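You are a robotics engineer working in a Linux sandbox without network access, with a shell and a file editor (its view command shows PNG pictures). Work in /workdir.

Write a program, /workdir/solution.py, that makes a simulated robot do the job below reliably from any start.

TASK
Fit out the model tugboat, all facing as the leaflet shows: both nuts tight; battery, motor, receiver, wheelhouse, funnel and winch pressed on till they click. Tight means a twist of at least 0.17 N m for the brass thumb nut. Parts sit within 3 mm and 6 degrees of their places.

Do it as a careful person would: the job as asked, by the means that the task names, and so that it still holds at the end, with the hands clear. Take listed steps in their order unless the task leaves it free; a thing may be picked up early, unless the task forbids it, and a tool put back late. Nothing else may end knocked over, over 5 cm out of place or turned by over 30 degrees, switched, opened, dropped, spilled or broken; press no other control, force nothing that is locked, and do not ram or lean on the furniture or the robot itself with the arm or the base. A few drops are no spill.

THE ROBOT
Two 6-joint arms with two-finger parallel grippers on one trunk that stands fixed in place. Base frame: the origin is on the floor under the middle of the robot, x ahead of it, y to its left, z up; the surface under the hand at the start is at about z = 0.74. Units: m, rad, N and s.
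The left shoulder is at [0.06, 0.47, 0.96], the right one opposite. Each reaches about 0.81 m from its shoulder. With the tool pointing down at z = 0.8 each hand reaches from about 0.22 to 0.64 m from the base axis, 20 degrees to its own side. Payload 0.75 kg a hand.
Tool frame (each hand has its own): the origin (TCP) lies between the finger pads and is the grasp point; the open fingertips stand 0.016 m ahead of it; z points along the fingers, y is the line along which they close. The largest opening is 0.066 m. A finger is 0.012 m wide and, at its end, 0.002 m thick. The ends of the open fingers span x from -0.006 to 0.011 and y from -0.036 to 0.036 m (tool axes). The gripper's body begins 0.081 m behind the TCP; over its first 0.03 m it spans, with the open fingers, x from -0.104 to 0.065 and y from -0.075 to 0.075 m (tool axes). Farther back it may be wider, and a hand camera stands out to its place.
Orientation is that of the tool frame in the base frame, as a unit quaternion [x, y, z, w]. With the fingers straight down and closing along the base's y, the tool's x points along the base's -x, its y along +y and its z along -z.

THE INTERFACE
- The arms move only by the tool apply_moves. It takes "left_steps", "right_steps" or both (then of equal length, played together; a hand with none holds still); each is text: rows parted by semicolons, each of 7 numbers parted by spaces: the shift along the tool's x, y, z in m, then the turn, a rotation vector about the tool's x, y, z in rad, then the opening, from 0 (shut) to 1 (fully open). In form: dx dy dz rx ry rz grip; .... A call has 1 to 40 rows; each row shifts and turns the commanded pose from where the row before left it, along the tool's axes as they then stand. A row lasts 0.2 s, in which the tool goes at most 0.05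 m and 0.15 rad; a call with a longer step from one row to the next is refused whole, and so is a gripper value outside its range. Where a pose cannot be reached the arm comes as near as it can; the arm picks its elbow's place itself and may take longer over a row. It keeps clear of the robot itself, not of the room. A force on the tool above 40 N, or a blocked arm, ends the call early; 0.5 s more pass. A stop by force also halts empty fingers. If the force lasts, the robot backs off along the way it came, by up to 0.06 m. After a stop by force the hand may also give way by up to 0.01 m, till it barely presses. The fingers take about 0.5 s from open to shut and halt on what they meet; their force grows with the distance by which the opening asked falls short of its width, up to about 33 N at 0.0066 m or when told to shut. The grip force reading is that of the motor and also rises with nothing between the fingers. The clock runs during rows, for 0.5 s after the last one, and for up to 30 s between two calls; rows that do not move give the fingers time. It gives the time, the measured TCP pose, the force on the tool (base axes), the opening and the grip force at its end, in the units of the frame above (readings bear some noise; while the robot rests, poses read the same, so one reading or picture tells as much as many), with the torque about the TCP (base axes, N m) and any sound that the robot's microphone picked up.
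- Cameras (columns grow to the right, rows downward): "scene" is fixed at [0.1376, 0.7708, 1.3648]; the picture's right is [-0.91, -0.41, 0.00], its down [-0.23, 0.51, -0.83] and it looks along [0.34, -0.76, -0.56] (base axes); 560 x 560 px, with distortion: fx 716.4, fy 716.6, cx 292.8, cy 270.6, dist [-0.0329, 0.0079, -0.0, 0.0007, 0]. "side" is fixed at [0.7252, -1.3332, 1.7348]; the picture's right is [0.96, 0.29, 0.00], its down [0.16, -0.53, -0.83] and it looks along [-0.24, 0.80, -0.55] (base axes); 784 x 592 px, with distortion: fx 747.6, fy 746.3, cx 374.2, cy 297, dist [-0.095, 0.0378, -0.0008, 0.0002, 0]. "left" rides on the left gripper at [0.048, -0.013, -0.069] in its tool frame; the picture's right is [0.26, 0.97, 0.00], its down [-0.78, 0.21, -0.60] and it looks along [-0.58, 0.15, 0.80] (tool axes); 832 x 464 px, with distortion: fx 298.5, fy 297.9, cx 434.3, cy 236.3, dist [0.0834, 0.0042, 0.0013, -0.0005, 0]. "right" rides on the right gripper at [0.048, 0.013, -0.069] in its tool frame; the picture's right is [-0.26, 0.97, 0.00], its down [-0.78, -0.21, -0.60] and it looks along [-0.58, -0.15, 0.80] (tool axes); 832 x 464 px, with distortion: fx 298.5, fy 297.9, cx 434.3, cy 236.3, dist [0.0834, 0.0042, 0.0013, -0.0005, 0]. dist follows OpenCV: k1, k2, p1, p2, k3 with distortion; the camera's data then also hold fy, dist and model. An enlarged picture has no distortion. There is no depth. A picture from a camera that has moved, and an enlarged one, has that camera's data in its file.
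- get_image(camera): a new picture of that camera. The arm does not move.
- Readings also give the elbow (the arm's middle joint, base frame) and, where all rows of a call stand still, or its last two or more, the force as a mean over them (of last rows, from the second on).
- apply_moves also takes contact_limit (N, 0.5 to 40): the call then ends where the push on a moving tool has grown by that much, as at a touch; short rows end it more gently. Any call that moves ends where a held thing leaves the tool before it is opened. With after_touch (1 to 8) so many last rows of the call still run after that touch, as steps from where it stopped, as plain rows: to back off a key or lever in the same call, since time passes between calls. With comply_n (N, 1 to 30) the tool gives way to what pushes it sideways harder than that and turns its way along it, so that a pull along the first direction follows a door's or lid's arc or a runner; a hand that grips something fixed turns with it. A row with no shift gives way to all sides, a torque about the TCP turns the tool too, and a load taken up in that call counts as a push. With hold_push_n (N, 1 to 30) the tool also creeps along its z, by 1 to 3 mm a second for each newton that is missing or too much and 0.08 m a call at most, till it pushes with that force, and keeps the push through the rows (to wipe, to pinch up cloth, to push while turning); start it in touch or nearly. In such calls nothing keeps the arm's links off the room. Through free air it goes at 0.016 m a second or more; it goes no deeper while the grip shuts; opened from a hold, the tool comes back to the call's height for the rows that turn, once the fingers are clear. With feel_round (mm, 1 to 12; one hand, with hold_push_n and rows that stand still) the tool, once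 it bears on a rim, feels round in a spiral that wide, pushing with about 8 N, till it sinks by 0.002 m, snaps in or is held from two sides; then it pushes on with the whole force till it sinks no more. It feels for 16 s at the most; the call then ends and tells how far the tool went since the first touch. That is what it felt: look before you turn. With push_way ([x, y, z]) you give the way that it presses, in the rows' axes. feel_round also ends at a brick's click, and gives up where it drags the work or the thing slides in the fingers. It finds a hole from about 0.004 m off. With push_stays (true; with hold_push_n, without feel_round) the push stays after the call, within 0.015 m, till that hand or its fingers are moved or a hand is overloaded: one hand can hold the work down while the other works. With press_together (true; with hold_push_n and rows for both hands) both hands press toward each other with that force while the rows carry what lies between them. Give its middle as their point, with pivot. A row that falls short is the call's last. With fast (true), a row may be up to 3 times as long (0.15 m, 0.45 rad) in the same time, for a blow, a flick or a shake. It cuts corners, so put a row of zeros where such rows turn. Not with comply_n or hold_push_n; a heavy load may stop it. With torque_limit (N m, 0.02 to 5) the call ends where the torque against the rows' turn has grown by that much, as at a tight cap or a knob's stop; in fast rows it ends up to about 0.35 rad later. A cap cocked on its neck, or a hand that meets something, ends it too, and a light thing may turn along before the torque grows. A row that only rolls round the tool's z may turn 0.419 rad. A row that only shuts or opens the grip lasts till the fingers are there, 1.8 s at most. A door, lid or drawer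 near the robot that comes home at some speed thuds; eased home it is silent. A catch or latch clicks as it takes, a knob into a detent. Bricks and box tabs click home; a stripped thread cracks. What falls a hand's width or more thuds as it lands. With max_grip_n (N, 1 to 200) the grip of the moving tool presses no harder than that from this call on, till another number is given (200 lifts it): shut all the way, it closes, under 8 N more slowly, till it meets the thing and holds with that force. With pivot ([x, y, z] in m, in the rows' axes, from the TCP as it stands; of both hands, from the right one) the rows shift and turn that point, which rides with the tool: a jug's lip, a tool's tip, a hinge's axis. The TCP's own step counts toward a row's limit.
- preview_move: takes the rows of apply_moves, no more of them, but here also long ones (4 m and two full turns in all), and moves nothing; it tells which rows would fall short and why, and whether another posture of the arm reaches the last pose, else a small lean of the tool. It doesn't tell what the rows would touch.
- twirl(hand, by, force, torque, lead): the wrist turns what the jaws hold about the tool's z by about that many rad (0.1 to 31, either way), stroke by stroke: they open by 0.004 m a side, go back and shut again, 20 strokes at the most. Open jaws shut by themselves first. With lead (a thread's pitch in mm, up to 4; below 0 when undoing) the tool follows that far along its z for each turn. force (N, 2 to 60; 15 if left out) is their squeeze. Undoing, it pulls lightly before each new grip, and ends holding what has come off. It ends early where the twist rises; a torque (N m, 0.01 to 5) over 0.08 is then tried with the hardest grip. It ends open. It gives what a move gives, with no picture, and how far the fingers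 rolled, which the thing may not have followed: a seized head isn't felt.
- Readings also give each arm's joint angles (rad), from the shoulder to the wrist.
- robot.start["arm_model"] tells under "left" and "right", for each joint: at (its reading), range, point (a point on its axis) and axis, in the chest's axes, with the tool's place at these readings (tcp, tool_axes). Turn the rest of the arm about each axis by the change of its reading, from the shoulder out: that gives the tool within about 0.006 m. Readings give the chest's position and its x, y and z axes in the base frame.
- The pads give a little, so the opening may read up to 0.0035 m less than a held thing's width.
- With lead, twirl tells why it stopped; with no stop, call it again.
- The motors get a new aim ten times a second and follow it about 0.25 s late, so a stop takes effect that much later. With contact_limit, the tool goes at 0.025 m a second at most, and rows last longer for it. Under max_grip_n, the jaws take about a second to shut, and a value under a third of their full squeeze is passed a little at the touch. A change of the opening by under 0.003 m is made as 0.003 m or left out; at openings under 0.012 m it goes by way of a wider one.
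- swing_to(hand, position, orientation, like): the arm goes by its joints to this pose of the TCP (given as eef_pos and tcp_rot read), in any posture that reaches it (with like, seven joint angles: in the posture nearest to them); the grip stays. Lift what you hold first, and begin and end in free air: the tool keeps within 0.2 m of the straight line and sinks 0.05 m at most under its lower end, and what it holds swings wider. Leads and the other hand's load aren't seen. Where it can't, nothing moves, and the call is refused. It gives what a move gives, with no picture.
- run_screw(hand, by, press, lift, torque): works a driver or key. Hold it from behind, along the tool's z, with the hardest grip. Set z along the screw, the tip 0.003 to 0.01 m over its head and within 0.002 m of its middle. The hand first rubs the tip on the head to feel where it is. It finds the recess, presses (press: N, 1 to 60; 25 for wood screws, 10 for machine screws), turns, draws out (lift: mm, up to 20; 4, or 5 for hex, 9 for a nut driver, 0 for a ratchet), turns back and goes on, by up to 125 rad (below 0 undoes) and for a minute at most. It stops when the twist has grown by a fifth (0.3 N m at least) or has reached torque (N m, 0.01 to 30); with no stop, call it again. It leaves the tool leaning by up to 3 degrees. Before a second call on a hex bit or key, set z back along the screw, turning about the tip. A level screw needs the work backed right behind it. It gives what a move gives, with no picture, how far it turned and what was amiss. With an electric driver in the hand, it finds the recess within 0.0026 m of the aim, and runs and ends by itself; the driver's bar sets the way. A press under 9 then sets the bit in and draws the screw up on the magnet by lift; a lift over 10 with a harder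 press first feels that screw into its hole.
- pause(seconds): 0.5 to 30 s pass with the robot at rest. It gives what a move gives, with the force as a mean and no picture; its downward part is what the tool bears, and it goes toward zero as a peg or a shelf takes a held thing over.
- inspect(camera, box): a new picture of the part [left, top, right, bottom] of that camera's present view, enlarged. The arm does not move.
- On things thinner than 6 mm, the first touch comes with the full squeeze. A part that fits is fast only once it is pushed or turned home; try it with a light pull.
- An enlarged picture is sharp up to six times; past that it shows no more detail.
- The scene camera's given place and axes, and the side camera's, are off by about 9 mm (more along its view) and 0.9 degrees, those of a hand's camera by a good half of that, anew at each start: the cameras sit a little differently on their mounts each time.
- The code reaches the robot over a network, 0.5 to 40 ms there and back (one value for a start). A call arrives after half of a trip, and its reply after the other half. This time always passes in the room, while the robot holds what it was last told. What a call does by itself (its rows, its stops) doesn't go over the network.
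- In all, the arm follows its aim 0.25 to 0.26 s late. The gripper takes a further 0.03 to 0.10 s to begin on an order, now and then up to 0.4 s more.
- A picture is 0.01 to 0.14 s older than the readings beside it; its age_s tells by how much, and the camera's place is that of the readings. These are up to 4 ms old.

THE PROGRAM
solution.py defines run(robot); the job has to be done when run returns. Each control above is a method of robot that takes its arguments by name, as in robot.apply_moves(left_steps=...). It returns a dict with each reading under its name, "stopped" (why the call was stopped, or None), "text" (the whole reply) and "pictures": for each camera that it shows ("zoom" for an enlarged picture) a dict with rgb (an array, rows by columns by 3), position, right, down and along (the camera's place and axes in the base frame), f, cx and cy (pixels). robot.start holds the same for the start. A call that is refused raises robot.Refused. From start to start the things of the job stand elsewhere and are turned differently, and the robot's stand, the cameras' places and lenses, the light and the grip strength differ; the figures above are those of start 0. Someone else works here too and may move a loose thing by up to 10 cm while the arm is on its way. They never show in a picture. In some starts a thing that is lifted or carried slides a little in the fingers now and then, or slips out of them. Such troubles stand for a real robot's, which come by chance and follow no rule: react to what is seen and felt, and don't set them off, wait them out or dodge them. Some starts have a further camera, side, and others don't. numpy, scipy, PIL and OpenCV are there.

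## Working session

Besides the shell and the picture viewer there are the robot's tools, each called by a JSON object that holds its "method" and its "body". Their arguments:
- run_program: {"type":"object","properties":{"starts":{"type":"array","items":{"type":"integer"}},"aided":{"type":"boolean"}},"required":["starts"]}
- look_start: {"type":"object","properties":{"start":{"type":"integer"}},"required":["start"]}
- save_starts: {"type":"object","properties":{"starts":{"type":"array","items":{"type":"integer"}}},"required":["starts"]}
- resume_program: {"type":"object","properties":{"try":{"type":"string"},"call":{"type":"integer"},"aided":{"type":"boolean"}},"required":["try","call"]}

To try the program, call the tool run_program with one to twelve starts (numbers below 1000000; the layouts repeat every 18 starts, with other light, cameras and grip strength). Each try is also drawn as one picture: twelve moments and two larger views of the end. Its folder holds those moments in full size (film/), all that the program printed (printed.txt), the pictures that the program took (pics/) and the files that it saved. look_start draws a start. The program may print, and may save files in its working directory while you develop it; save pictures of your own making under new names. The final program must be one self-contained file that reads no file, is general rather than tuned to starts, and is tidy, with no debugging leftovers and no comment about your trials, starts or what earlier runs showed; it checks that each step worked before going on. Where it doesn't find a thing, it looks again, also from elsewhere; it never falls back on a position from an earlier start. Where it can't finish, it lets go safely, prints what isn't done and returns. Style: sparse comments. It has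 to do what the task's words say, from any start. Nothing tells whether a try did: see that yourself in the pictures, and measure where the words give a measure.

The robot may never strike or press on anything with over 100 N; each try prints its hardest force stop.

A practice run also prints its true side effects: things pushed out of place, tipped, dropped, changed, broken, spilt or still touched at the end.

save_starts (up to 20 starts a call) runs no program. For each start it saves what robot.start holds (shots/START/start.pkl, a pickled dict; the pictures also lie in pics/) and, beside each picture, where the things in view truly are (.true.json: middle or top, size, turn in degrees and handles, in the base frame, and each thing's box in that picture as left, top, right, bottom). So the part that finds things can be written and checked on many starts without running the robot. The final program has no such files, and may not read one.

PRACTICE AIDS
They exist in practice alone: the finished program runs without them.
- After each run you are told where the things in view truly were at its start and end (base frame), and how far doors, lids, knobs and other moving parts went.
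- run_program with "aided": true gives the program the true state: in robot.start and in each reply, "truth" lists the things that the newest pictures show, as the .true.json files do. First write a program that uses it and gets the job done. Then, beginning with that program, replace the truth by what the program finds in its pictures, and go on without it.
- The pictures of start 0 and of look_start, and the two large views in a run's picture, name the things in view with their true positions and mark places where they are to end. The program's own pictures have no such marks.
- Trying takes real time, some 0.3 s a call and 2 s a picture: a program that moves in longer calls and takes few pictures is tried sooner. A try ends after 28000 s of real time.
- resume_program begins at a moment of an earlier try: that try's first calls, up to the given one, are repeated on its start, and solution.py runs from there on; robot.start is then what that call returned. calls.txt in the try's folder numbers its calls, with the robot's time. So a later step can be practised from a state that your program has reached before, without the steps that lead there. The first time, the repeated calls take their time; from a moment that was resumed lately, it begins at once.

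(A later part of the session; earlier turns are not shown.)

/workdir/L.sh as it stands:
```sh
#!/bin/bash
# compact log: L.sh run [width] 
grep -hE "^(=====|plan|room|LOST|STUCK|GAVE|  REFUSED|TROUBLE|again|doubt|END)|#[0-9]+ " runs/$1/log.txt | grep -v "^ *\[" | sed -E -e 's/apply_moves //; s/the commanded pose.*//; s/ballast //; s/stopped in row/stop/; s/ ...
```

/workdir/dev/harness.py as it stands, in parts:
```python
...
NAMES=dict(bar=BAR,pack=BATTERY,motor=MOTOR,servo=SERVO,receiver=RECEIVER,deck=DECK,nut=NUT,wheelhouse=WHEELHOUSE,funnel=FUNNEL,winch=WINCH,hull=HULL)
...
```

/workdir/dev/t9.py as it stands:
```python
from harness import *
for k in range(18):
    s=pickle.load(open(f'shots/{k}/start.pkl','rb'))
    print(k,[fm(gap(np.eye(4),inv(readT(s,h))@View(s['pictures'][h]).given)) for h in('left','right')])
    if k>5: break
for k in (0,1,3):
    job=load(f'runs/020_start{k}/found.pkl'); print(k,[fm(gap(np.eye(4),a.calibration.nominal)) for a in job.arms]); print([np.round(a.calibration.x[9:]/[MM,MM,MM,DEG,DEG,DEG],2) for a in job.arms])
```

```bash
cd /workdir && awk '/===== servo/,/===== receiver/' runs/042_start23/log.txt | grep -v "   lower" | cut -c1-170 | head -60; for k in 18 19 21 24 28; do echo "## $k"; ./L.sh 042_start$k 60 | tr '\n' ' ' | sed -E 's/#[0-9]+ //g; s/the [LR] : \[[^]]*\]//g; s/ [0-9]+ t [0-9]+ / /g' | cut -c1-1500; echo; done
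```

```text
===== servo call 259 t 1196
plan servo right w 23 tilt -5 skew 0 cost 0.2 5.1
seek servo 1.23/0 1.23/0 0.69/0 0.64/0 0.00/0
shut 0.0217 0.023 [ 0.63  0.7  -0.13 -0.04  0.09  0.05]
held servo 0.47 109 [ 0.47  0.51 -0.    0.08  0.16  0.16] slid 0.48 110 [ 0.35  0.05  1.38  2.72 -0.71 -0.02]
onward inf inf 0.04
set [-0.64 -0.43  0.09  0.    0.08 -0.07] [-0.41 -0.61  2.04]
plan servo right w 23 tilt -5 skew 0 cost 0.2 5.1
seek servo 1.24/0 1.24/0 0.65/0 0.62/0 0.00/0
shut 0.0217 0.023 [ 0.82  0.8  -0.16  0.02  0.17 -0.13]
held servo 0.48 107 [ 0.33  0.38 -0.01  0.09  0.08  0.24] slid 0.47 114 [ 0.31 -0.12  1.42  2.74 -0.54 -0.12]
onward inf inf 0.04
set [ 0.32 -0.59 -0.12  0.1  -0.18 -0.29] [0.   0.25 1.89]
plan servo right w 23 tilt -5 skew 0 cost 0.2 5.1
seek servo 1.26/0 1.25/0 0.68/0 0.62/0 0.00/0
shut 0.0217 0.023 [ 1.23  0.12  0.39 -0.09 -0.21  0.33]
held servo 0.46 108 [0.46 0.78 0.01 0.09 0.1  0.14] slid 0.49 108 [ 0.42  1.26 -0.74  0.12  0.37  0.31]
onward inf inf 0.06
set [ 0.39 -0.29  0.18 -0.14 -0.13 -0.05] [-0.67 -0.63  1.86]
plan servo right w 23 tilt -5 skew 0 cost 0.3 5.1
seek servo 1.24/0 1.24/0 0.66/0 0.59/0 0.00/0
shut 0.0217 0.023 [-0.35  0.63 -0.07 -0.22 -0.09 -0.1 ]
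held servo 0.47 114 [0.41 0.93 0.03 0.1  0.16 0.03] slid 0.5 113 [ 0.36  0.42  1.56  2.76 -0.51 -0.18]
onward inf inf 0.02
set [-0.6   0.14 -0.49 -0.05  0.11 -0.12] [-0.94 -0.53  1.85]
plan servo right w 23 tilt -5 skew 0 cost 0.3 5.1
seek servo 1.25/0 1.24/0 0.63/0 0.60/0 0.00/0
shut 0.0217 0.023 [0.79 0.1  0.16 0.04 0.34 0.  ]
held servo 0.49 107 [ 0.44  0.39  0.    0.1   0.2  -0.06] slid 0.49 109 [ 0.38  0.62 -0.37  0.12  0.54 -0.1 ]
onward inf inf 0.04
set [-0.31 -0.9  -0.11 -0.06  0.26 -0.22] [-0.77 -0.56  2.83]
plan servo right w 23 tilt -5 skew 0 cost 0.3 5.1
seek servo 1.25/0 1.25/0 0.63/0 0.61/0 0.00/0
shut 0.0217 0.023 [-1.24  0.27 -0.43  0.03 -0.33 -0.21]
held servo 0.48 108 [ 0.31  0.32  0.01  0.11  0.14 -0.07] slid 0.52 124 [ 0.34 -0.23  1.55  2.56 -0.69 -0.66]
onward 5.1 inf 0.03
held servo 0.62 113 [0.41 0.29 0.03 0.22 0.19 0.05] slid 0.64 119 [ 0.36  0.16  0.59  1.13  0.2  -0.25]
locate hull 0.69 538 [ 0.84  1.32  1.18  0.18  0.08 -0.03]
held servo 0.57 113 [ 0.39  0.28  0.05  0.08  0.22 -0.07] slid 0.55 121 [ 0.28  0.03  0.76  0.93  0.33 -0.22]
locate hull 0.6 542 [ 0.16  0.28  1.06  0.19 -0.05 -0.03]
== checkpoint over_372 call 372
at [-0.43  0.39  5.81 -0.16 -0.29  0.01] [0.94 1.21 0.85]
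at [-0.13  1.22  5.38  0.07 -0.29  0.12] [ 0.05 -0.19  3.01]
  #379 apply_moves {'hold_push_n': 5, 'feel_round': 4} | the right tool went since the first touch: [-0.0016, -0.0036, -0.0001]
at [ 2.91  0.28 -1.53  0.45  0.98 -0.85] [-0.39 -0.79  5.82]
pressed 4 [407.7   0.8 805.8] [2.09 1.05 4.08]
locate hull 0.65 533 [ 2.69 -1.5   0.9   0.23 -0.06 -0.46]
locate servo 0.61 92 [ 0.08  0.12  0.17 -0.   -0.   -0.01]
locate servo 0.59 96 [ 0.11  0.27  0.4   0.73 -0.19 -0.23]
TRUE servo [-0.15  0.48  0.    0.  ] tilt 0
== checkpoint done_384 call 384
===== receiver call 384 t 1403
## 18
  bar | L 44 t0 c0.0 | {} | stop 6 : the held thing left the tool; | LOST the deck | again 0.6682001001755411 524 | L 44 t0 c0.0 | room [-0.088 0. 0. ] -0.032 0.022 | L 5 t5 c0.2 | R 14 t-25 c1.7 | L 14 t-25 c1.1 | L 44 t5 c0.0 |   bar | R 14 t-5 c0.0 | L 14 t-20 c1.7 | L 44 t5 c0.0 |   battery | L 56 t0 c0.0 | feel |  | p22 snap |   motor | L 26 t-15 c0.6 | L 26 t5 c0.0 | feel |  stop 2 (lef | p27 snap stop 6 40 N |   servo | R 12 t5 s10 c1.3 |   receiver | L 32 t0 c0.0 | p22 snap |   deck | L 44 t0 c0.1 | feel |  |   thumb nut | R 25 t5 c0.0 | L 25 t0 c0.1 | feel |  | tq0.13 | tq0.25 |   thumb nut | R 25 t0 c0.0 | tq0.13 | tq0.25 |   wheelhouse | L 40 t0 c0.0 | p22 snap |   funnel | R 26 t10 c0.2 | p22 snap |   winch | R 28 t5 c0.1 | feel |  stop 2 (rig | p22 snap |  

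## 19
  bar | room [-0.056 0. 0. ] -0.022 0.014 | L 5 t0 c0.0 | R 14 t20 c0.9 | L 44 t0 c0.1 | room [-0.024 0. 0. ] 0.007 0.021 | L 5 t0 c0.0 | L 44 t-30 c1.6 | L 44 t5 c0.0 |   bar | L 14 t35 s20 c6.0 | L 44 t5 c0.0 |   battery | L 56 t0 c0.0 | p22 snap |   motor | L 26 t0 c0.0 | p2 snap |   servo | R 12 t35 c2.2 | R 23 t0 c0.0 | feel |  stop 2 (rig |   receiver | L 32 t-35 c2.2 | L 32 t0 c0.0 | LOST the receiver | L 22 t-5 c0.0 | L 32 t0 c0.0 | p22 snap |   deck | L 44 t0 c0.5 | feel |  | L 44 t3 c0.0 | feel |  | feel |  | feel |  stop 2 (lef |   thumb nut | R 25 t15 c0.8 | L 25 t0 c0.0 | feel |  stop 2 (left | tq0.13 | tq0.25 |   thumb nut | R 25 t0 c0.0 | tq0.13 | tq0.25 |   wheelhouse | L 40 t0 c0.1 | feel |  stop 2 (lef | p14 snap |   funnel | R 26 t0 c0.0 | L 26 t0 c0.1 | p22 snap |   winch | R 28 t10 c0.1 | p27 snap |  

## 21
  bar | L 44 t0 c0.0 | room [-0.092 0. 0. ] -0.021 0.037 | L 5 t0 c0.0 | R 14 t-40 c2.4 | LOST the bar | R 14 t40 s-10 c3.0 | R 14 t0 c0.0 | R 14 t0 c0.0 | L 44 t5 c1.0 |   bar | R 14 t-5 c0.3 | L 44 t5 c1.0 |   battery | L 56 t0 c0.0 | p22 snap |   motor | L 26 t0 c0.4 | p27 snap |   servo | L 23 t40 c3.0 | L 12 t5 c0.0 | {} | stop 6 : the held thing left the tool; | LOST the servo | L 23 t-42 c1.6 | L 12 t5 c0.0 | L 12 t5 c0.0 |   receiver | L 32 t40 s10 c3.5 | L 32 t0 c0.0 | p14 snap |   deck | L 44 t0 c0.4 | feel |  |   thumb nut | R 25 t0 c0.0 | L 25 t0 c0.1 | tq0.13 | tq0.25 |   thumb nut | R 25 t5 c0.1 | tq0.13 | tq0.25 |   wheelhouse | L 40 t-5 c0.8 | p14 snap |   funnel | R 26 t-10 c0.2 | L 26 t0 c0.1 | feel |  | p14 snap |   winch | R 28 t10 c0.4 | L 28 t0 c0.2 | feel |  stop 2 (lef | p14 snap |  

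## 24
  bar | R 14 t0 c0.1 | L 44 t5 c0.3 | {} | stop 6 : the held thing left the tool; | LOST the bar | R 14 t0 c0.0 | L 44 t5 c0.3 | LOST the bar | R 14 t0 c0.0 | R 14 t0 c0.0 | L 44 t5 c0.3 | feel |  |   bar | R 14 t-25 c1.4 | L 44 t5 c0.3 |   battery | L 56 t15 c1.6 | p22 snap |   motor | L 26 t0 c0.7 | feel |  | p22 snap |   servo | R 12 t20 c0.9 | L 12 t5 c0.2 |   receiver | L 32 t5 c1.1 | p27 snap |   deck | L 44 t0 c0.0 | feel |  |   thumb nut | R 25 t-10 c0.3 | L 25 t0 c0.1 | tq0.13 | tq0.25 |   thumb nut | L 25 t-15 c1.9 | L 25 t0 c0.0 | tq0.13 | tq0.25 |   wheelhouse | L 40 t0 c0.0 | feel |  stop 2 (le | p22 snap |   funnel | R 26 t42 c2.7 | L 26 t0 c0.0 | p14 snap |   winch | L 28 t10 c2.2 | feel |  | p14 snap |  

## 28
  bar | L 44 t0 c0.0 | room [-0.064 0. 0. ] -0.023 0.017 | L 5 t0 c0.0 | L 14 t-30 s-10 c2.6 | L 44 t5 c0.0 |   bar | R 44 t-5 c0.2 | L 44 t5 c0.5 |   battery | L 56 t0 c0.1 | p22 snap |   motor | L 26 t0 c0.1 | p22 snap |   servo | L 12 t5 s-10 c1.1 | feel |  stop 2 (lef |   receiver | L 32 t5 c0.2 | p14 snap |   deck | L 44 t0 c0.0 | feel |  | L 44 t0 c0.0 | L 44 t0 c0.0 | feel |  | L 44 t0 c0.0 | feel |  stop 2 (lef | feel |  stop 2 (left |   thumb nut | R 25 t30 c1.4 | L 25 t0 c0.0 | feel |  stop 2 (left | tq0.13 | tq0.25 |   thumb nut | R 25 t10 c0.1 | feel |  stop 2 (ri | tq0.13 | tq0.25 |   wheelhouse | L 40 t0 c0.0 | p14 snap |   funnel | R 26 t30 c1.8 | L 26 t0 c0.0 | feel |  | p14 snap |   winch | R 28 t-15 c0.5 | L 28 t0 c0.0 | feel |  stop 2 (lef | p22 snap |  
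```

```bash
cd /workdir && for k in 19 28; do awk '/===== deck/,/===== thumb/' runs/042_start$k/log.txt | grep -v "   lower" | grep -v checkpoint | cut -c1-150 | sed 's/apply_moves {.hold_push_n.: 5, .feel_round.: 4} | the left tool went since the first touch/feel/' ; done
```

```text
===== deck call 407 t 1479
plan deck left w 44 tilt 0 skew 0 cost 0.5 0.1
locate hull 0.67 581 [-1.23 -1.06  0.5  -0.11 -0.32  0.31]
locate deck 0.8 630 [ 0.66  0.37  1.6   0.05 -0.1   0.1 ]
shut 0.0433 0.044 [-1.08  1.02  1.21 -0.24 -0.12  0.05]
held deck 0.65 881 [-0.58  0.02 -0.25  0.19 -0.33 -0.08] slid 0.66 878 [-0.59  0.02 -0.28  0.2  -0.34 -0.09]
onward 0.1 inf 0.03
held deck 0.73 874 [-0.66  0.01 -0.3   0.17 -0.11 -0.11] slid 0.73 874 [-0.68  0.02 -0.32  0.18 -0.14 -0.11]
at [ 0.02  0.26 11.98 -0.29  0.06 -0.23] [ 1.01 -1.7  -0.21]
at [ 0.88  0.85  6.04 -0.17 -0.45 -0.05] [ 0.95 -0.81 -0.2 ]
  #432 feel: [-0.0041, 0.0007, -0.0003]
at [-0.   -3.26  0.21  0.02 -0.01  0.22] [0.31 0.48 5.02]
pressed 4 [378.7  84.2 844.8] [3.35 2.61 4.  ]
locate deck 0.3 577 [-0.56 -0.19  0.67 -0.03 -0.01  0.26]
locate deck 0.58 605 [-0.99 -5.07  5.31  0.56 -1.62 -1.33]
locate deck 0.32 625 [-0.39 -2.    1.03 -0.03  0.07  0.16]
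locate deck 0.77 649 [-0.04 -4.16  7.83  0.11 -2.63 -0.64]
plan deck left w 44 tilt 3 skew 0 cost 0.0 0.1
locate deck 0.81 625 [ 0.76 -0.04  0.85 -0.01  0.08 -0.09]
shut 0.0433 0.044 [ 0.01  0.42  0.26 -0.18 -0.13  0.15]
held deck 0.74 828 [-0.54 -0.03 -0.39 -0.08 -0.07  0.22] slid 0.74 828 [-0.55 -0.03 -0.43 -0.08 -0.1   0.22]
onward 0.1 inf 0.02
held deck 0.73 829 [-0.53 -0.04 -0.4  -0.09 -0.06  0.22] slid 0.74 829 [-0.54 -0.04 -0.43 -0.09 -0.1   0.22]
at [ 0.39 -0.43 17.18 -0.2   0.26 -0.17] [ 0.5  -0.53 -0.33]
at [ 1.4  -0.07 14.27 -0.05  0.08 -0.2 ] [ 0.37 -0.06  4.77]
  #458 feel: [0.0122, 0.0095, -0.0002]
at [-7.49 12.55 14.   -0.46  0.17 -0.34] [ 0.14 -0.11  5.19]
held deck 0.74 826 [-0.51 -0.04 -0.33 -0.08 -0.05  0.17] slid 0.74 826 [-0.53 -0.03 -0.37 -0.08 -0.1   0.17]
at [ 0.52 -0.13 16.85 -0.18  0.26  0.1 ] [ 0.44 -0.38  0.22]
at [ 1.03  0.16 14.14 -0.04  0.09  0.07] [-0.08  0.07  5.49]
  #468 feel: [-0.0092, -0.0022, -0.0001]
at [ 2.62 -9.   14.15  0.09  0.11  0.28] [0.32 0.09 5.26]
held deck 0.73 848 [-0.39 -0.03 -0.24 -0.08  0.03  0.1 ] slid 0.73 848 [-0.38 -0.03 -0.26 -0.07  0.    0.09]
at [ 0.02  0.04 15.73 -0.21  0.19 -0.48] [-0.13  0.43 -0.18]
at [ 0.49  0.77 14.22  0.01 -0.06 -0.51] [ 0.11 -0.05  4.48]
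  #479 feel: [-0.0037, -0.0003, -0.014] stopped in row 2 (left h
at [ 1.3  -3.1   0.38  0.3  -1.67 -0.32] [0.95 0.07 4.52]
pressed 4 [378.8  82.9 845.5] [ 1.35 -1.31  3.77]
locate deck 0.79 585 [ 0.42 -3.01  0.32  0.06  0.12 -0.28]
locate deck 0.79 593 [ 0.52 -3.01  0.34  0.11  0.21 -0.33]
TRUE deck [ 1.05  0.95 -0.    0.  ] tilt 0
===== thumb nut call 484 t 1668
===== deck call 299 t 1225
plan deck left w 44 tilt 0 skew 0 cost 0.0 0.0
locate hull 0.71 548 [ 0.21 -0.25  0.26 -0.04  0.17 -0.08]
locate deck 0.84 550 [ 0.87  0.46  0.67  0.17 -0.04 -0.01]
shut 0.0434 0.044 [ 0.45 -0.12  0.5  -0.16  0.36 -0.49]
held deck 0.7 603 [-0.26 -0.05 -0.16  0.04  0.14 -0.5 ] slid 0.71 596 [-0.23 -0.05 -0.18  0.05  0.14 -0.51]
onward 0.0 inf 0.02
held deck 0.76 596 [-0.29 -0.04 -0.2  -0.04  0.09 -0.51] slid 0.76 600 [-0.23 -0.04 -0.23 -0.05  0.11 -0.53]
at [-0.38 -0.06 13.59 -0.14  0.25  0.12] [-0.18 -0.42 -0.33]
at [ 0.48  0.29  7.1  -0.05  0.   -0.03] [-0.16 -0.03  0.02]
  #323 feel: [-0.005, 0.0045, -0.0002]
at [-4.25 -4.08  0.29 -0.21 -0.31  0.17] [ 0.32 -1.88  5.03]
pressed 4 [396.8 145.5 845.2] [ 1.16 -0.27  3.16]
locate deck 0.74 512 [-2.18 -3.88  0.27 -0.04  0.16  0.4 ]
locate deck 0.83 514 [-4.58 -3.92  0.4   0.24 -0.14  0.46]
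locate deck 0.26 610 [-0.99 -1.35  0.01 -0.07  0.09  0.15]
locate deck 0.79 572 [-5.61 -4.33  0.3   0.38 -0.01  0.4 ]
plan deck left w 44 tilt 0 skew 0 cost 0.0 50.5
locate deck 0.85 590 [ 0.03 -0.04  0.45 -0.4  -0.07  0.05]
shut 0.0434 0.044 [-0.15 -0.03 -0.04 -0.02 -0.22  0.26]
held deck 0.72 720 [-0.39  0.03 -0.28  0.22 -0.    0.19] slid 0.73 720 [-0.4   0.04 -0.32  0.21 -0.04  0.19]
set [ 0.89 -0.49  0.33 -0.12 -0.29 -0.15] [-0.45 -0.37  0.99]
locate deck 0.84 544 [0.21 0.12 0.63 0.01 0.04 0.03]
plan deck left w 44 tilt 0 skew 0 cost 0.0 0.0
locate hull 0.62 508 [-5.13 -3.78  0.49 -0.03 -0.05  0.38]
locate deck 0.8 583 [0.15 0.02 1.   0.01 0.08 0.06]
shut 0.0434 0.044 [-0.63 -0.11 -0.12  0.13 -0.14 -0.36]
held deck 0.65 730 [-0.15 -0.03 -0.29 -0.   -0.13 -0.3 ] slid 0.66 725 [-0.18 -0.02 -0.33 -0.03 -0.14 -0.31]
onward 0.0 inf 0.02
held deck 0.72 724 [-0.19 -0.01 -0.37 -0.06 -0.05 -0.33] slid 0.72 725 [-0.2  -0.01 -0.41 -0.06 -0.08 -0.33]
at [ 0.08  0.21 16.54  0.02  0.07 -0.06] [ 0.48 -0.27 -0.1 ]
at [-0.13 -0.01  6.89 -0.13  0.25 -0.04] [ 0.44 -0.43 -0.13]
  #372 feel: [-0.0052, 0.0041, -0.0003]
at [-3.65 -4.37  0.1  -0.53  0.03  0.15] [-0.85 -0.1   4.74]
pressed 4 [391.9 155.2 846.1] [ 2.4  -1.38  4.75]
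locate deck 0.3 545 [-0.2  -1.54  0.05 -0.09  0.08  0.3 ]
locate deck 0.86 549 [-3.38 -4.51  0.13  0.06  0.37  0.4 ]
locate deck 0.3 611 [-1.34 -2.15  0.38 -0.13  0.13  0.34]
locate deck 0.79 614 [-3.86 -4.79  0.22  0.25  0.2   0.31]
plan deck left w 44 tilt 0 skew 0 cost 0.0 0.0
locate deck 0.87 577 [ 0.39  0.53  0.26 -0.18  0.01  0.05]
shut 0.0434 0.044 [-0.78  0.11  0.8  -0.1  -0.07  0.05]
held deck 0.72 737 [-0.15  0.02 -0.21  0.1  -0.13  0.02] slid 0.72 735 [-0.15  0.02 -0.23  0.1  -0.14  0.02]
onward 0.0 inf 0.02
held deck 0.72 736 [-0.15  0.02 -0.21  0.09 -0.13  0.02] slid 0.72 735 [-0.16  0.02 -0.23  0.1  -0.14  0.02]
at [-0.09 -0.46 13.86 -0.13  0.25 -0.02] [ 0.41 -1.    6.61]
at [-0.06 -0.43 13.98 -0.06  0.16 -0.02] [ 0.57 -1.28  3.13]
  #399 feel: [-0.0003, 0.0024, -0.0061] stopped in row 2 (left h
at [-3.62 -0.37  8.04 -0.45  2.76 -1.19] [-0.46 -0.29  4.62]
held deck 0.73 718 [-0.18  0.   -0.12  0.02  0.03 -0.03] slid 0.73 717 [-0.18  0.   -0.14  0.02  0.02 -0.03]
at [-0.36  0.42 16.9  -0.14  0.16  0.17] [ 0.31 -0.41  0.24]
at [-0.55  0.56 14.1  -0.14  0.16  0.25] [-0.28  0.51  4.61]
  #409 feel: [-0.003, 0.0019, -0.0141] stopped in row 2 (left ha
at [-2.08 -2.55 -0.01 -0.47 -0.62  0.3 ] [-0.64 -0.18  4.72]
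pressed 4 [394.  154.  844.7] [-3.04  2.58  4.72]
locate deck 0.85 531 [-1.55 -2.52  0.23 -0.05  0.17  0.33]
locate deck 0.86 537 [-1.61 -2.53  0.22 -0.02  0.19  0.37]
TRUE deck [-0. -0. -0.  0.] tilt 0
===== thumb nut call 414 t 1512
```

```bash
cd /workdir && grep -n "blurs\|fields\|\.tone\|\.relative\|\.clutter\|functools\.\|\.rgb" src/*.py | cut -c1-190; sed -n '/^class View/,/^def /p' src/b_model.py; ls dev
```

```text
src/b_model.py:84:        self.tones = np.vstack(tones)
src/b_model.py:113:    @functools.cached_property
src/b_model.py:133:        self.rgb = np.ascontiguousarray(picture['rgb'])
src/b_model.py:134:        self.size = np.array(self.rgb.shape[1::-1])
src/b_model.py:159:    @functools.lru_cache(6)
src/b_model.py:161:        return cv2.GaussianBlur(np.log(self.rgb.astype(np.float32) + 24), (0, 0), sigma)
src/b_model.py:163:    @functools.lru_cache(4)
src/b_model.py:190:        depth[hit], index[hit], tone[hit] = t[hit], k, model.tones[face[hit]]
src/c_gripper.py:22:@functools.lru_cache(32)
src/g_parts.py:46:    @functools.cached_property
src/g_parts.py:61:    @functools.cached_property
src/i_find.py:106:    """Fits the fingers to the mean of one hand's views, in which all else blurs away."""
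src/i_find.py:108:    view.rgb = np.uint8(np.mean([v.rgb for v in views], 0))
src/ia_recognise.py:40:    view.relative = tone - cv2.resize(np.float32(ground), tuple(view.size))
src/ia_recognise.py:41:    odd = np.minimum(np.maximum(oddness(view.relative) ** 2, 3 * edges), 1)
src/ia_recognise.py:42:    view.clutter = cv2.morphologyEx(np.float32(odd), cv2.MORPH_CLOSE, np.ones((9, 9)))
src/ia_recognise.py:50:        total, weights = total + weight * sample(view.clutter, uv), weights + weight
src/ia_recognise.py:120:@functools.lru_cache(60)
src/ia_recognise.py:129:        looks.append(traits(np.dstack([model.tones[face] - np.log(np.add(TABLE_GREY, 24)), 0 * hit + 0.4]) * hit[..., None]))
src/ia_recognise.py:147:        seen = traits(sample(views[i].relative, visible(views[i], dots)[0])) * shown[..., None]
src/ia_recognise.py:170:            light = view.relative.mean(2)
src/ia_recognise.py:223:    seen = (traits(sample(view.relative, uv)) - bare)[window]
src/j_plan.py:87:@functools.cache
src/j_plan.py:96:@functools.cache
src/l_hands.py:178:        arm.travel(T @ inv(arm.grip), functools.partial(self.planner(arm.held).heights, arm), 0.022)
class View:
    def __init__(self, picture):
        self.rgb = np.ascontiguousarray(picture['rgb'])
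        self.size = np.array(self.rgb.shape[1::-1])
        self.focal = np.array([picture['f'], picture.get('fy', picture['f'])])
        self.centre = np.array([picture['cx'], picture['cy']]) - 0.5
        self.dist = np.array(picture.get('dist', np.zeros(5)), float)
        axes = np.array([picture['right'], picture['down'], picture['along']]).T
        self.given = pose(Rotation.from_matrix(axes).as_matrix(), picture['position'])

    def project(self, X):
        z = np.maximum(X[..., 2], 1e-3)
        x, y = np.clip(X[..., 0] / z, -3, 3), np.clip(X[..., 1] / z, -3, 3)
        k1, k2, p1, p2, k3 = self.dist
        r = x * x + y * y
        g = 1 + r * (k1 + r * (k2 + r * k3))
        uv = np.stack([x * g + 2 * p1 * x * y + p2 * (r + 2 * x * x),
                       y * g + 2 * p2 * x * y + p1 * (r + 2 * y * y)], -1)
        return uv * self.focal + self.centre

    def rays(self, uv):
        uv = (np.asarray(uv, float).reshape(-1, 1, 2) - self.centre) / self.focal
        xy = cv2.undistortPoints(uv, np.eye(3), self.dist)[:, 0]
        return np.c_[xy, np.ones(len(xy))]

    def inside(self, uv, border=3):
        return ((uv > border) & (uv < self.size - 1 - border)).all(-1)

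    @functools.lru_cache(6)
    def blurred(self, sigma):
        return cv2.GaussianBlur(np.log(self.rgb.astype(np.float32) + 24), (0, 0), sigma)

    @functools.lru_cache(4)
    def field(self, sigma):
        """Edges as vectors of doubled angle, of length near 1 where they are distinct."""
        if sigma:
            return cv2.GaussianBlur(self.field(0), (0, 0), sigma) * max(1, sigma / 1.6)
        gx = cv2.Sobel(self.blurred(1.2), cv2.CV_32F, 1, 0, scale=1 / 8)
        gy = cv2.Sobel(self.blurred(1.2), cv2.CV_32F, 0, 1, scale=1 / 8)
        xx, yy, xy = (gx * gx).sum(2), (gy * gy).sum(2), (gx * gy).sum(2)
        return np.dstack([xx - yy, 2 * xy]) / (xx + yy + 0.035 ** 2)[..., None]


def sample(image, uv):
__pycache__
cap.py
d1.py
d10.py
d11.py
d12.py
d2.py
d3.py
d4.py
d5.py
d6.py
d7.py
d8.py
d9.py
deckfit.py
drops.py
e1.py
ed.py
exp.py
f1.py
f2.py
f3.py
f4.py
fingerfit.py
full.py
harness.py
hf2.py
hullfit.py
kfit.py
kin.py
lay.py
lib.py
partfit.py
plot.py
r1.py
s1.py
sfm.py
t1.py
t10.py
t2.py
t3.py
t4.py
t5.py
t6.py
t7.py
t8.py
t9.py
```

```bash
cd /workdir/dev && python3 -c "
import resource,time
m=lambda:resource.getrusage(0).ru_maxrss//1024
import numpy,scipy.optimize,cv2; print(m())
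t=time.time()
from harness import *
print(m(),time.time()-t)
for k in NAMES.values(): k.model.relief
print(m())
"; cat t7.py | head -30; cat lib.py | head -50; sed -n 1,120p ../src/ia_recognise.py
```

```text
89
96 0.526885986328125
287
from lib import *
log=pickle.load(open('runs/010_start9/log.pkl','rb')); ims=[]
for n in range(4):
    for j in (2,1,0,4):
        L=[l for l in log if l[0]==(n,j)]; c=np.array([l[1] for l in L]); q=np.array([l[2] for l in L])
        r=np.array([l[5] for l in L]); r=r-(r-q).mean(0); ims.append(panel([((c[:,j]-c[0,j])*1e3,(x[:,j]-c[0,j])*1e3) for x in (q,r)],f'pose {n} joint {j}',w=380,h=260))
for n in (1,3):
    for j in (3,5):
        L=[l for l in log if l[0]==(n,j)]; c=np.array([l[1] for l in L]); q=np.array([l[2] for l in L])
        r=np.array([l[5] for l in L]); r=r-(r-q).mean(0); ims.append(panel([((c[:,j]-c[0,j])*1e3,(x[:,j]-c[0,j])*1e3) for x in (q,r)],f'pose {n} joint {j}',w=380,h=260))
cv2.imwrite('v/a.png',grid(ims,4))
for n in range(4):
    print(n); 
    for l in log:
        if l[0]==(n,-1): print(np.round((l[2]-l[1])*1e3,1),l[3])
import os; os.environ.setdefault("OPENBLAS_NUM_THREADS","1")
import glob,pickle,sys,time
for _f in sorted(glob.glob('/workdir/src/[a-y]*_*.py')): exec(compile(open(_f).read(),_f,'exec'),globals())
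from plot import panel,grid
def overlay(view,items,others=(),pitch=3,sc=1):
    im=cv2.resize(view.rgb[:,:,::-1].copy(),None,fx=sc,fy=sc,interpolation=cv2.INTER_CUBIC)
    for k,(m,T) in enumerate(items):
        if not len(m.ends): continue
        o=Outline(m,view,T,list(others)+[x for j,x in enumerate(items) if j!=k],pitch=pitch)
        for u in (o.place(T)[0]+0.5)*sc-0.5:
            cv2.circle(im,(int(u[0]*16),int(u[1]*16)),8,[(0,255,0),(255,0,255),(0,255,255),(255,255,0)][k%4],-1,cv2.LINE_AA,4)
    return im
def lab(im,t):
    cv2.putText(im,str(t),(5,15),0,0.5,(0,0,0),3); cv2.putText(im,str(t),(5,15),0,0.5,(0,255,255)); return im
def fm(d): return np.round(np.asarray(d)/[MM,MM,MM,DEG,DEG,DEG],2)
np.set_printoptions(suppress=True,linewidth=200)
def readT(r,h): return pose(Rotation.from_quat(r[h+'_tcp_rot']).as_matrix(),r[h+'_eef_pos'])
def param_fit(build,p0,shots,sig=None,reaches=(6,4,3,3,2,2),cov=None,fixed=(),quiet=False):
    """shots: dicts with views, T (model in camera), optional args, prior, cov, others."""
    p=dict(p0); keys=[k for k in p if k not in fixed]; sig=sig or {}
    def pts(p,a):
        b=build(p,*a); return np.vstack([*(x for x,_ in b[0]),*b[1]])*MM
    for it,reach in enumerate(reaches):
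        cache={}; data=[]
        for si,s in enumerate(shots):
            for v,a in zip(s['views'],s.get('args',[()]*99)):
                if a not in cache:
                    V=pts(p,a); cache[a]=Model(*build(p,*a)),np.stack([(pts({**p,k:p[k]+0.01},a)-V)/0.01 for k in keys],-1)
                m,dV=cache[a]
                o=Outline(m,v,s['T'],s.get('others',()),pitch=5)
                if len(o.P)<4: continue
                uv,n=o.place(s['T']); g=o.slopes(s['T'],uv,n)
                e=m.ends[o.edge]; dP=dV[e[:,1]]*(1-o.t)[:,None,None]+dV[e[:,0]]*o.t[:,None,None]
                data.append((si,np.c_[np.einsum('na,nak->nk',g,dP),g,np.cross(o.P,g)],*o.measure(uv,n,reach)))
        K=len(keys); N=K+6*len(shots); d=np.zeros(N)
        for sg in np.geomspace(reach*.7,max(reach*.25,.8),5):
            A=np.zeros((N,N)); b=np.zeros(N); sup=[]
            for si,J,of,st in data:
                ix=np.r_[:K,K+6*si:K+6*si+6]; r,w=associate(of,st,J@d[ix],sg); sup.append(w.mean()); shots[si]['support']=w.mean(); w=w/(8*sg*sg)
                A[np.ix_(ix,ix)]+=(J.T*w)@J; b[ix]+=(J.T*w)@r
            for i,k in enumerate(keys):
                A[i,i]+=1/sig.get(k,1.5)**2; b[i]-=(p[k]+d[i]-p0[k])/sig.get(k,1.5)**2
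            for si,s in enumerate(shots):
                ix=np.r_[K+6*si:K+6*si+6]; S=np.linalg.inv(s.get('cov',cov if cov is not None else spread(10,10,10,3,3,3))); A[np.ix_(ix,ix)]+=S
                b[ix]-=S@(d[ix]+(gap(s['prior'],s['T']) if 'prior' in s else 0))
            d+=np.linalg.solve(A,b)
        for i,k in enumerate(keys): p[k]+=d[i]
        for si,s in enumerate(shots): s['T']=nudge(s['T'],d[K+6*si:K+6*si+6])
    sd=np.sqrt(np.diag(np.linalg.inv(A)))
    if not quiet: print('support %.3f'%np.mean(sup),', '.join('%s=%.2f'%(k,p[k])+('(%.1f)'%sd[i] if sd[i]>.25 else '') for i,k in enumerate(keys)))


# ---------------------------------------------------------------- telling the loose parts apart

CELL, DOT, SKETCH, BEARINGS = 3 * MM, 2 * MM, 21, 36


def unhidden(view, P, things):
    uv, shown = visible(view, P)
    for thing in things:
        back = inv(thing.T)
        shown[shown] = thing.model.entry(apply(back, camera(view)[:3, 3]), apply(back, P[shown]), 7 * MM)[0] > 1
    return uv, shown


def worth(view, P, things):
    """How good a look the view has at the points P."""
    uv, shown = unhidden(view, P, things)
    sight = camera(view)[:3, 3] - P
    steep = sight[..., 2] / norm(sight)
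    return uv, shown * (steep > 0.45) * steep ** 2 * 0.3 / np.maximum(norm(sight), 0.2)


def oddness(tone):
    light = tone.mean(-1)
    return np.hypot(norm(tone - light[..., None]) / 0.13, light / np.where(light > 0, 0.4, 0.6))


def find_ground(view, things):
    """Gives the view its tones relative to the bare table's, and how unlike bare table each pixel is."""
    P = plan_grid(0.01)
    uv, shown = unhidden(view, P[(P[..., 0] > 0.22) & (P[..., 0] < 0.66) & (np.abs(P[..., 1]) < 0.38)], things)
    tone, edges = view.blurred(1.0), norm(view.field(0))
    ground = np.median(sample(tone, uv[shown]), 0) if shown.sum() > 20 else np.log(np.add(TABLE_GREY, 24))
    small, busy = (cv2.resize(a, None, fx=0.125, fy=0.125, interpolation=cv2.INTER_AREA) for a in (tone, edges))
    for _ in range(3):
        weight = np.float32((busy < 0.1) & (oddness(small - ground) < 0.7))[..., None] + 1e-4
        ground = (cv2.GaussianBlur(weight * small + 1e-3 * ground, (0, 0), 6)
                  / (cv2.GaussianBlur(weight, (0, 0), 6)[..., None] + 1e-3))
    view.relative = tone - cv2.resize(np.float32(ground), tuple(view.size))
    odd = np.minimum(np.maximum(oddness(view.relative) ** 2, 3 * edges), 1)
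    view.clutter = cv2.morphologyEx(np.float32(odd), cv2.MORPH_CLOSE, np.ones((9, 9)))


def clutter_map(views, things):
    """The share of the views in which each cell of the table is not bare, and how well the cell is seen."""
    total, weights = 0, 0
    for view in views:
        uv, weight = worth(view, plan_grid(CELL) + UP * 4 * MM, things)
        total, weights = total + weight * sample(view.clutter, uv), weights + weight
    return (total + 1e-3) / (weights + 1e-3), weights


def disc(diameter):
    return cv2.getStructuringElement(cv2.MORPH_ELLIPSE, (int(diameter / CELL) | 1,) * 2)


def broad(mask, diameter):
    return cv2.morphologyEx(np.uint8(mask), cv2.MORPH_OPEN, disc(diameter)) > 0


def distance(mask):
    """From each cell to the mask's edge; below 0 inside."""
    return (cv2.distanceTransform(np.uint8(~mask), cv2.DIST_L2, 5) - cv2.distanceTransform(np.uint8(mask), cv2.DIST_L2, 5)) * CELL


def clearance(things, P):
    return np.min([thing.model.room(apply(inv(thing.T), P)) for thing in things], 0)


class Table:
    """The table top, and what else than the known things stands on it."""

    LOW, SLOPE = 0.085, 1.8

    def __init__(self, views, things):
        P = plan_grid(CELL)
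        share, weight = clutter_map(views, things)
        known = clearance(things, P + UP * 2 * MM) < 12 * MM
        labels = cv2.connectedComponents(np.uint8(~broad(share > 0.6, 0.014) | known), connectivity=4)[1]
        bare = labels == np.bincount(labels[known]).argmax()
        top = np.zeros(bare.shape, np.uint8)
        cv2.fillConvexPoly(top, np.int32(cv2.boxPoints(cv2.minAreaRect(cv2.findNonZero(np.uint8(broad(bare, 0.03)))))), 1)
        self.corner = P[0, 0, :2]
        self.edge = -distance(top > 0)
        apart = (distance(known) > 0.035) & (self.edge > 0.045)
        loose = clearance([thing for thing in things if thing.kind in SMALL] + things[:1], P + UP * 2 * MM) < 0.024
        self.other = distance(broad(~bare & ~known & ~loose & (top > 0), 0.075) | broad(~bare & apart, 0.03))
        self.spots = P[(self.edge > 0) & broad((share > 0.65) & (weight > 0.02), 0.015) & ~known
                       & ~broad((share > 0.6) & ~known, 0.12)]
        self.bare = np.float32((share < 0.55) | known)

    def at(self, grid, P):
        return sample(grid, ((P[..., :2] - self.corner) / CELL)[..., ::-1])

    def room(self, P):
        """Level distance from the other things, which are taken to be the taller the broader they are."""
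        height = P[..., 2] - TABLE
        return self.at(self.other, P) + (height > self.LOW) * height / self.SLOPE


def screen(middle, sight, half):
    """A square of dots facing along the sight, and its axes."""
    right = np.cross(UP, sight) / norm(np.cross(UP, sight))
    axes = np.array([np.cross(sight, right), right])
    return middle + (np.indices((2 * half + 1,) * 2).transpose(1, 2, 0) - half) @ axes * DOT, axes


def traits(tone):
    """Hue, lightness and edges of a small picture, each kept within bounds."""
    tone = cv2.GaussianBlur(np.float32(tone), (0, 0), 0.6)
    hue = tone[..., :3] @ np.array([[0.7, -0.4], [0, 0.8], [-0.7, -0.4]])
    light = tone[..., :3].mean(2)
    gx, gy = np.gradient(tone, axis=(0, 1))
    xx, yy, xy = (gx * gx).sum(2), (gy * gy).sum(2), (gx * gy).sum(2)
    edges = np.dstack([xx - yy, 2 * xy]) / (xx + yy + 0.09 ** 2)[..., None]
    return np.float32(np.dstack([hue / np.hypot(norm(hue), 0.3)[..., None], 0.6 * light / np.hypot(light, 0.6), edges]))


@functools.lru_cache(60)
```

```bash
cd /workdir && sed -n 60,130p src/b_model.py; sed -n '/^def sample/,/^def /p' src/b_model.py; sed -n 120,225p src/ia_recognise.py; grep -n "views" dev/t9.py dev/t8.py | head
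```

```text
            hull = ConvexHull(points * MM)
            eq = hull.equations
            self.facets.append(eq[np.unique(np.round(eq, 6), axis=0, return_index=True)[1]])
            tones.append(np.log(np.outer(0.72 + 0.28 * self.facets[-1][:, 2], colour) + 24))
            if k >= len(solids):
                continue
            for f, side in itertools.product(range(len(eq)), range(3)):
                g = hull.neighbors[f, side]
                if f < g and eq[f, :3] @ eq[g, :3] < 0.9995:
                    ends.append(np.delete(hull.simplices[f], side) + count)
                    faces.append((eq[f, :3], eq[g, :3]))
            count += len(points)
        for line in lines:
            n = len(line)
            for i in range(n if n > 2 else 1):
                ends.append((count + i, count + (i + 1) % n))
                faces.append(np.zeros((2, 3)))
            count += n
        self.points = np.vstack([*(s for s, _ in solids), *lines, np.zeros((0, 3))]) * MM
        self.ends = np.array(ends, int).reshape(-1, 2)
        self.faces = np.array(faces).reshape(-1, 2, 3)
        self.smooth = (self.faces[:, 0] * self.faces[:, 1]).sum(1) > 0.8
        self.planes = np.vstack(self.facets).astype(np.float32)
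        self.first = np.cumsum([0, *map(len, self.facets[:-1])])
        self.tones = np.vstack(tones)
        self.low = np.array([s.min(0) for s in self.solids])
        self.high = np.array([s.max(0) for s in self.solids])

    def moved(self, T):
        return Model([(apply(T, points * MM) / MM, colour) for points, colour in self.painted])

    def entry(self, eye, P, skin=0.0):
        """How far along the way from eye to each of P (1 at P) the model is met, and on which face."""
        best, face = np.full(len(P), np.inf), np.zeros(len(P), int)
        way = P - eye
        with np.errstate(divide='ignore', invalid='ignore'):
            enter, leave = 0, np.inf
            for axis, step in enumerate((1 / way.T).astype(np.float32)):
                a = (self.low[:, axis, None] - skin - eye[axis]).astype(np.float32) * step
                b = (self.high[:, axis, None] + skin - eye[axis]).astype(np.float32) * step
                enter, leave = np.maximum(enter, np.minimum(a, b)), np.minimum(leave, np.maximum(a, b))
            near = enter <= leave
            for k in np.flatnonzero(near.any(1)):
                rays = np.flatnonzero(near[k])
                planes = self.facets[k]
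                slope = way[rays] @ planes[:, :3].T
                t = (skin - planes[:, :3] @ eye - planes[:, 3]) / slope
                front = np.where(slope < 0, t, 0)
                enter = front.max(1)
                hit = (enter < np.where(slope >= 0, t, np.inf).min(1)) & (enter < best[rays])
                best[rays[hit]], face[rays[hit]] = enter[hit], self.first[k] + front[hit].argmax(1)
        return best, face

    def relief(self):
        """Level distances from the model and all that it overhangs, for each mm of height."""
        corner = np.r_[self.low.min(0)[:2] - 25 * MM, 0]
        size = ((self.high.max(0) - corner) / MM).astype(int) + [26, 26, 2]
        P = corner + level(np.indices(size[:2]).reshape(2, -1).T, 0) * MM
        height = (200 * (1 - self.entry(UP * 200, P)[0])).reshape(size[:2])
        layers = [cv2.distanceTransform(np.uint8(height < z * MM), cv2.DIST_L2, 5) for z in range(size[2])]
        return corner, (np.minimum(np.dstack(layers), 25) - 0.5) * MM

    def room(self, P):
        corner, grid = self.relief
        cell = np.clip(np.round((P - corner) / MM).astype(int), 0, np.array(grid.shape) - 1)
        return grid[cell[..., 0], cell[..., 1], cell[..., 2]]


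# ---------------------------------------------------------------- pictures

def sample(image, uv):
    """Values of an image at points of any array shape."""
    flat_uv = uv.reshape(-1, 2).astype(np.float32)
    padded = np.resize(flat_uv, (len(flat_uv) // 512 + 1, 512, 2))
    out = cv2.remap(image, padded, None, cv2.INTER_LINEAR, borderMode=cv2.BORDER_REPLICATE)
    return out.reshape(-1, *image.shape[2:])[:len(flat_uv)].reshape(*uv.shape[:-1], *image.shape[2:])


def cast(things, X):
@functools.lru_cache(60)
def sketches(model, slope, far):
    """The traits of a model seen from each bearing at a slope, and the dots that tell of it."""
    looks, windows = [], []
    for bearing in np.arange(BEARINGS) * 2 * np.pi / BEARINGS:
        sight = rot(UP * bearing) @ [np.cos(slope), 0, np.sin(slope)]
        dots = screen(UP * 15 * MM, sight, SKETCH)[0]
        t, face = (a.reshape(dots.shape[:2]) for a in model.entry(UP * 15 * MM + far * sight, dots.reshape(-1, 3)))
        hit = np.isfinite(t)
        looks.append(traits(np.dstack([model.tones[face] - np.log(np.add(TABLE_GREY, 24)), 0 * hit + 0.4]) * hit[..., None]))
        windows.append(cv2.dilate(np.float32(hit), cv2.getStructuringElement(cv2.MORPH_ELLIPSE, (9, 9))))
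    looks, windows = np.array(looks), np.array(windows)
    return looks.reshape(BEARINGS, -1), (looks ** 2).sum(3).reshape(BEARINGS, -1), windows.reshape(BEARINGS, -1)


def likeness(models, views, spots, things):
    """For spots close together: how much each model, at each yaw, looks like what the views show."""
    middle = spots.mean(0) + UP * 15 * MM
    near = middle + box(-12, 12, -12, 12, -12, 0) * MM
    ranked = sorted(((worth(view, near, things)[1].mean(), i) for i, view in enumerate(views)), reverse=True)
    total, weights = np.zeros((len(spots), len(models), BEARINGS)), 0.03
    for weight, i in ranked[:5]:
        if weight <= 0.2 * ranked[0][0]:
            break
        sight = camera(views[i])[:3, 3] - middle
        dots, axes = screen(middle, sight / norm(sight), SKETCH + 12)
        uv, shown = unhidden(views[i], dots - sight / norm(sight) * 5 * MM, things)
        seen = traits(sample(views[i].relative, visible(views[i], dots)[0])) * shown[..., None]
        corners = np.round((spots - spots.mean(0)) @ axes.T / DOT).astype(int).clip(-12, 12) + 12
        seen, power, shown = (np.array([a[r:r + 2 * SKETCH + 1, c:c + 2 * SKETCH + 1].ravel() for r, c in corners])
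                              for a in (seen, (seen ** 2).sum(2), np.float32(shown)))
        slope = min(round(np.arcsin(sight[2] / norm(sight)) / DEG / 10) * 10, 88) * DEG
        order = (round(np.arctan2(sight[1], sight[0]) / (2 * np.pi) * BEARINGS) - np.arange(BEARINGS)) % BEARINGS
        for k, model in enumerate(models):
            looks, powers, windows = sketches(model, slope, 0.3 if norm(sight) > 0.19 else 0.12)
            due = shown @ powers.T
            share = weight * (due / powers.sum(1)) ** 2
            alike = seen @ looks.T / np.sqrt((due + 1) * (power @ windows.T + 0.15 * due + 1))
            total[:, k] += (share * alike)[:, order]
            weights = weights + np.eye(len(models))[k][:, None] * share[:, None, order]
    return total / weights


def has_bore(views, T, things):
    """Tells a thumb nut from a domed one by the dark hole in its top."""
    centres = apply(T, level(np.indices((7, 7)).reshape(2, -1).T - 3, 16) * MM)
    total, weights = 0, 1e-3
    for view in views:
        uv, weight = worth(view, centres, things)
        if weight.min() > 0:
            light = view.relative.mean(2)
            around = sample(light, visible(view, centres[:, None] + circle(0, 7 * MM, n=10))[0])
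            total += weight.mean() * np.clip((around.min(1) - sample(light, uv)).max(), 0, 0.4)
            weights += weight.mean()
    return total / weights > 0.2


def tiles(spots):
    labels = np.unique((spots - spots.min(0, initial=9)) // (0.0331, 0.0331, 0.012), axis=0, return_inverse=True)[1].ravel()
    return [spots[labels == label] for label in set(labels)]


def recognise(views, spots, table, things):
    """What stands at the spots, the likeliest first: (likeness, kind, pose)."""
    guesses, found = [], []
    for group in tiles(spots):
        score = likeness([kind.model for kind in SMALL], views, group, things)
        for k, kind in enumerate(SMALL):
            spot, yaw = np.unravel_index(score[:, k].argmax(), score[:, k].shape)
            bare = table.at(table.bare, group[spot] + circle(0, kind.radius + 18 * MM)).mean()
            guesses.append((score[spot, k, yaw] - 0.15 * (1 - bare), kind, flat(group[spot], yaw * 2 * np.pi / BEARINGS)))
    for score, kind, T in sorted(guesses, key=lambda guess: -guess[0]):
        if score > 0.25 and all(norm((T - S)[:2, 3]) > 0.7 * (kind.radius + other.radius) + 4 * MM for _, other, S in found):
            found.append((score, kind, T))
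    return [(score, kind, T) for score, kind, T in found if kind is not NUT or has_bore(views, T, things)]


def guess_poses(kind, rests, views, spots, things, count):
    """The likeliest distinct ways for a part to lie at one of the spots, in one of the given rests:
    (rest, level pose) pairs."""
    guesses, kept = [], []
    for group in tiles(spots):
        score = likeness([kind.resting[rest] for rest in rests], views, group, things)
        best = score.max(0)
        for k, yaw in np.argwhere((best >= np.roll(best, 1, 1)) & (best > np.roll(best, -1, 1)) & (best > 0.12)):
            guesses.append((best[k, yaw], rests[k], flat(group[score[:, k, yaw].argmax()], yaw * 2 * np.pi / BEARINGS)))
    for _, rest, T in sorted(guesses, key=lambda guess: -guess[0]):
        if len(kept) < count and all(kind.unlike(T @ kind.rests[rest], S @ kind.rests[other]) > 1 for other, S in kept):
            kept.append((rest, T))
    return kept


def resemblance(view, model, T, size, others):
    """How far the view differs from one of the others alone in the way that a model at T would make it differ.
    Poses are in the camera's axes; the last of the others is the fingers."""
    middle = apply(T, (model.low.min(0) + model.high.max(0)) / 2)
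    ticks = np.linspace(-size, size, 61)
    X = middle + np.stack(np.meshgrid(ticks, ticks), -1) @ np.linalg.svd(middle[None])[2][1:]
    (_, tone, _, index), (_, behind, _, _) = (cast(things, X.reshape(-1, 3)) for things in ([(model, T), *others], others))
    uv, index, grey = view.project(X), index.reshape(X.shape[:2]), np.log(np.add(TABLE_GREY, 24))
    window = (norm(X - middle) < size) & view.inside(uv) & (cv2.dilate(np.uint8(index == len(others)), np.ones((5, 5))) == 0)
    bare = traits(behind.reshape(X.shape) - grey)
    due = (traits(np.dstack([tone.reshape(X.shape) - grey, 0.3 * (index == 0)])) - bare)[window]
    seen = (traits(sample(view.relative, uv)) - bare)[window]
    return (due * seen).sum() / np.sqrt(((due ** 2).sum() + 3) * ((seen ** 2).sum() + 3))
```

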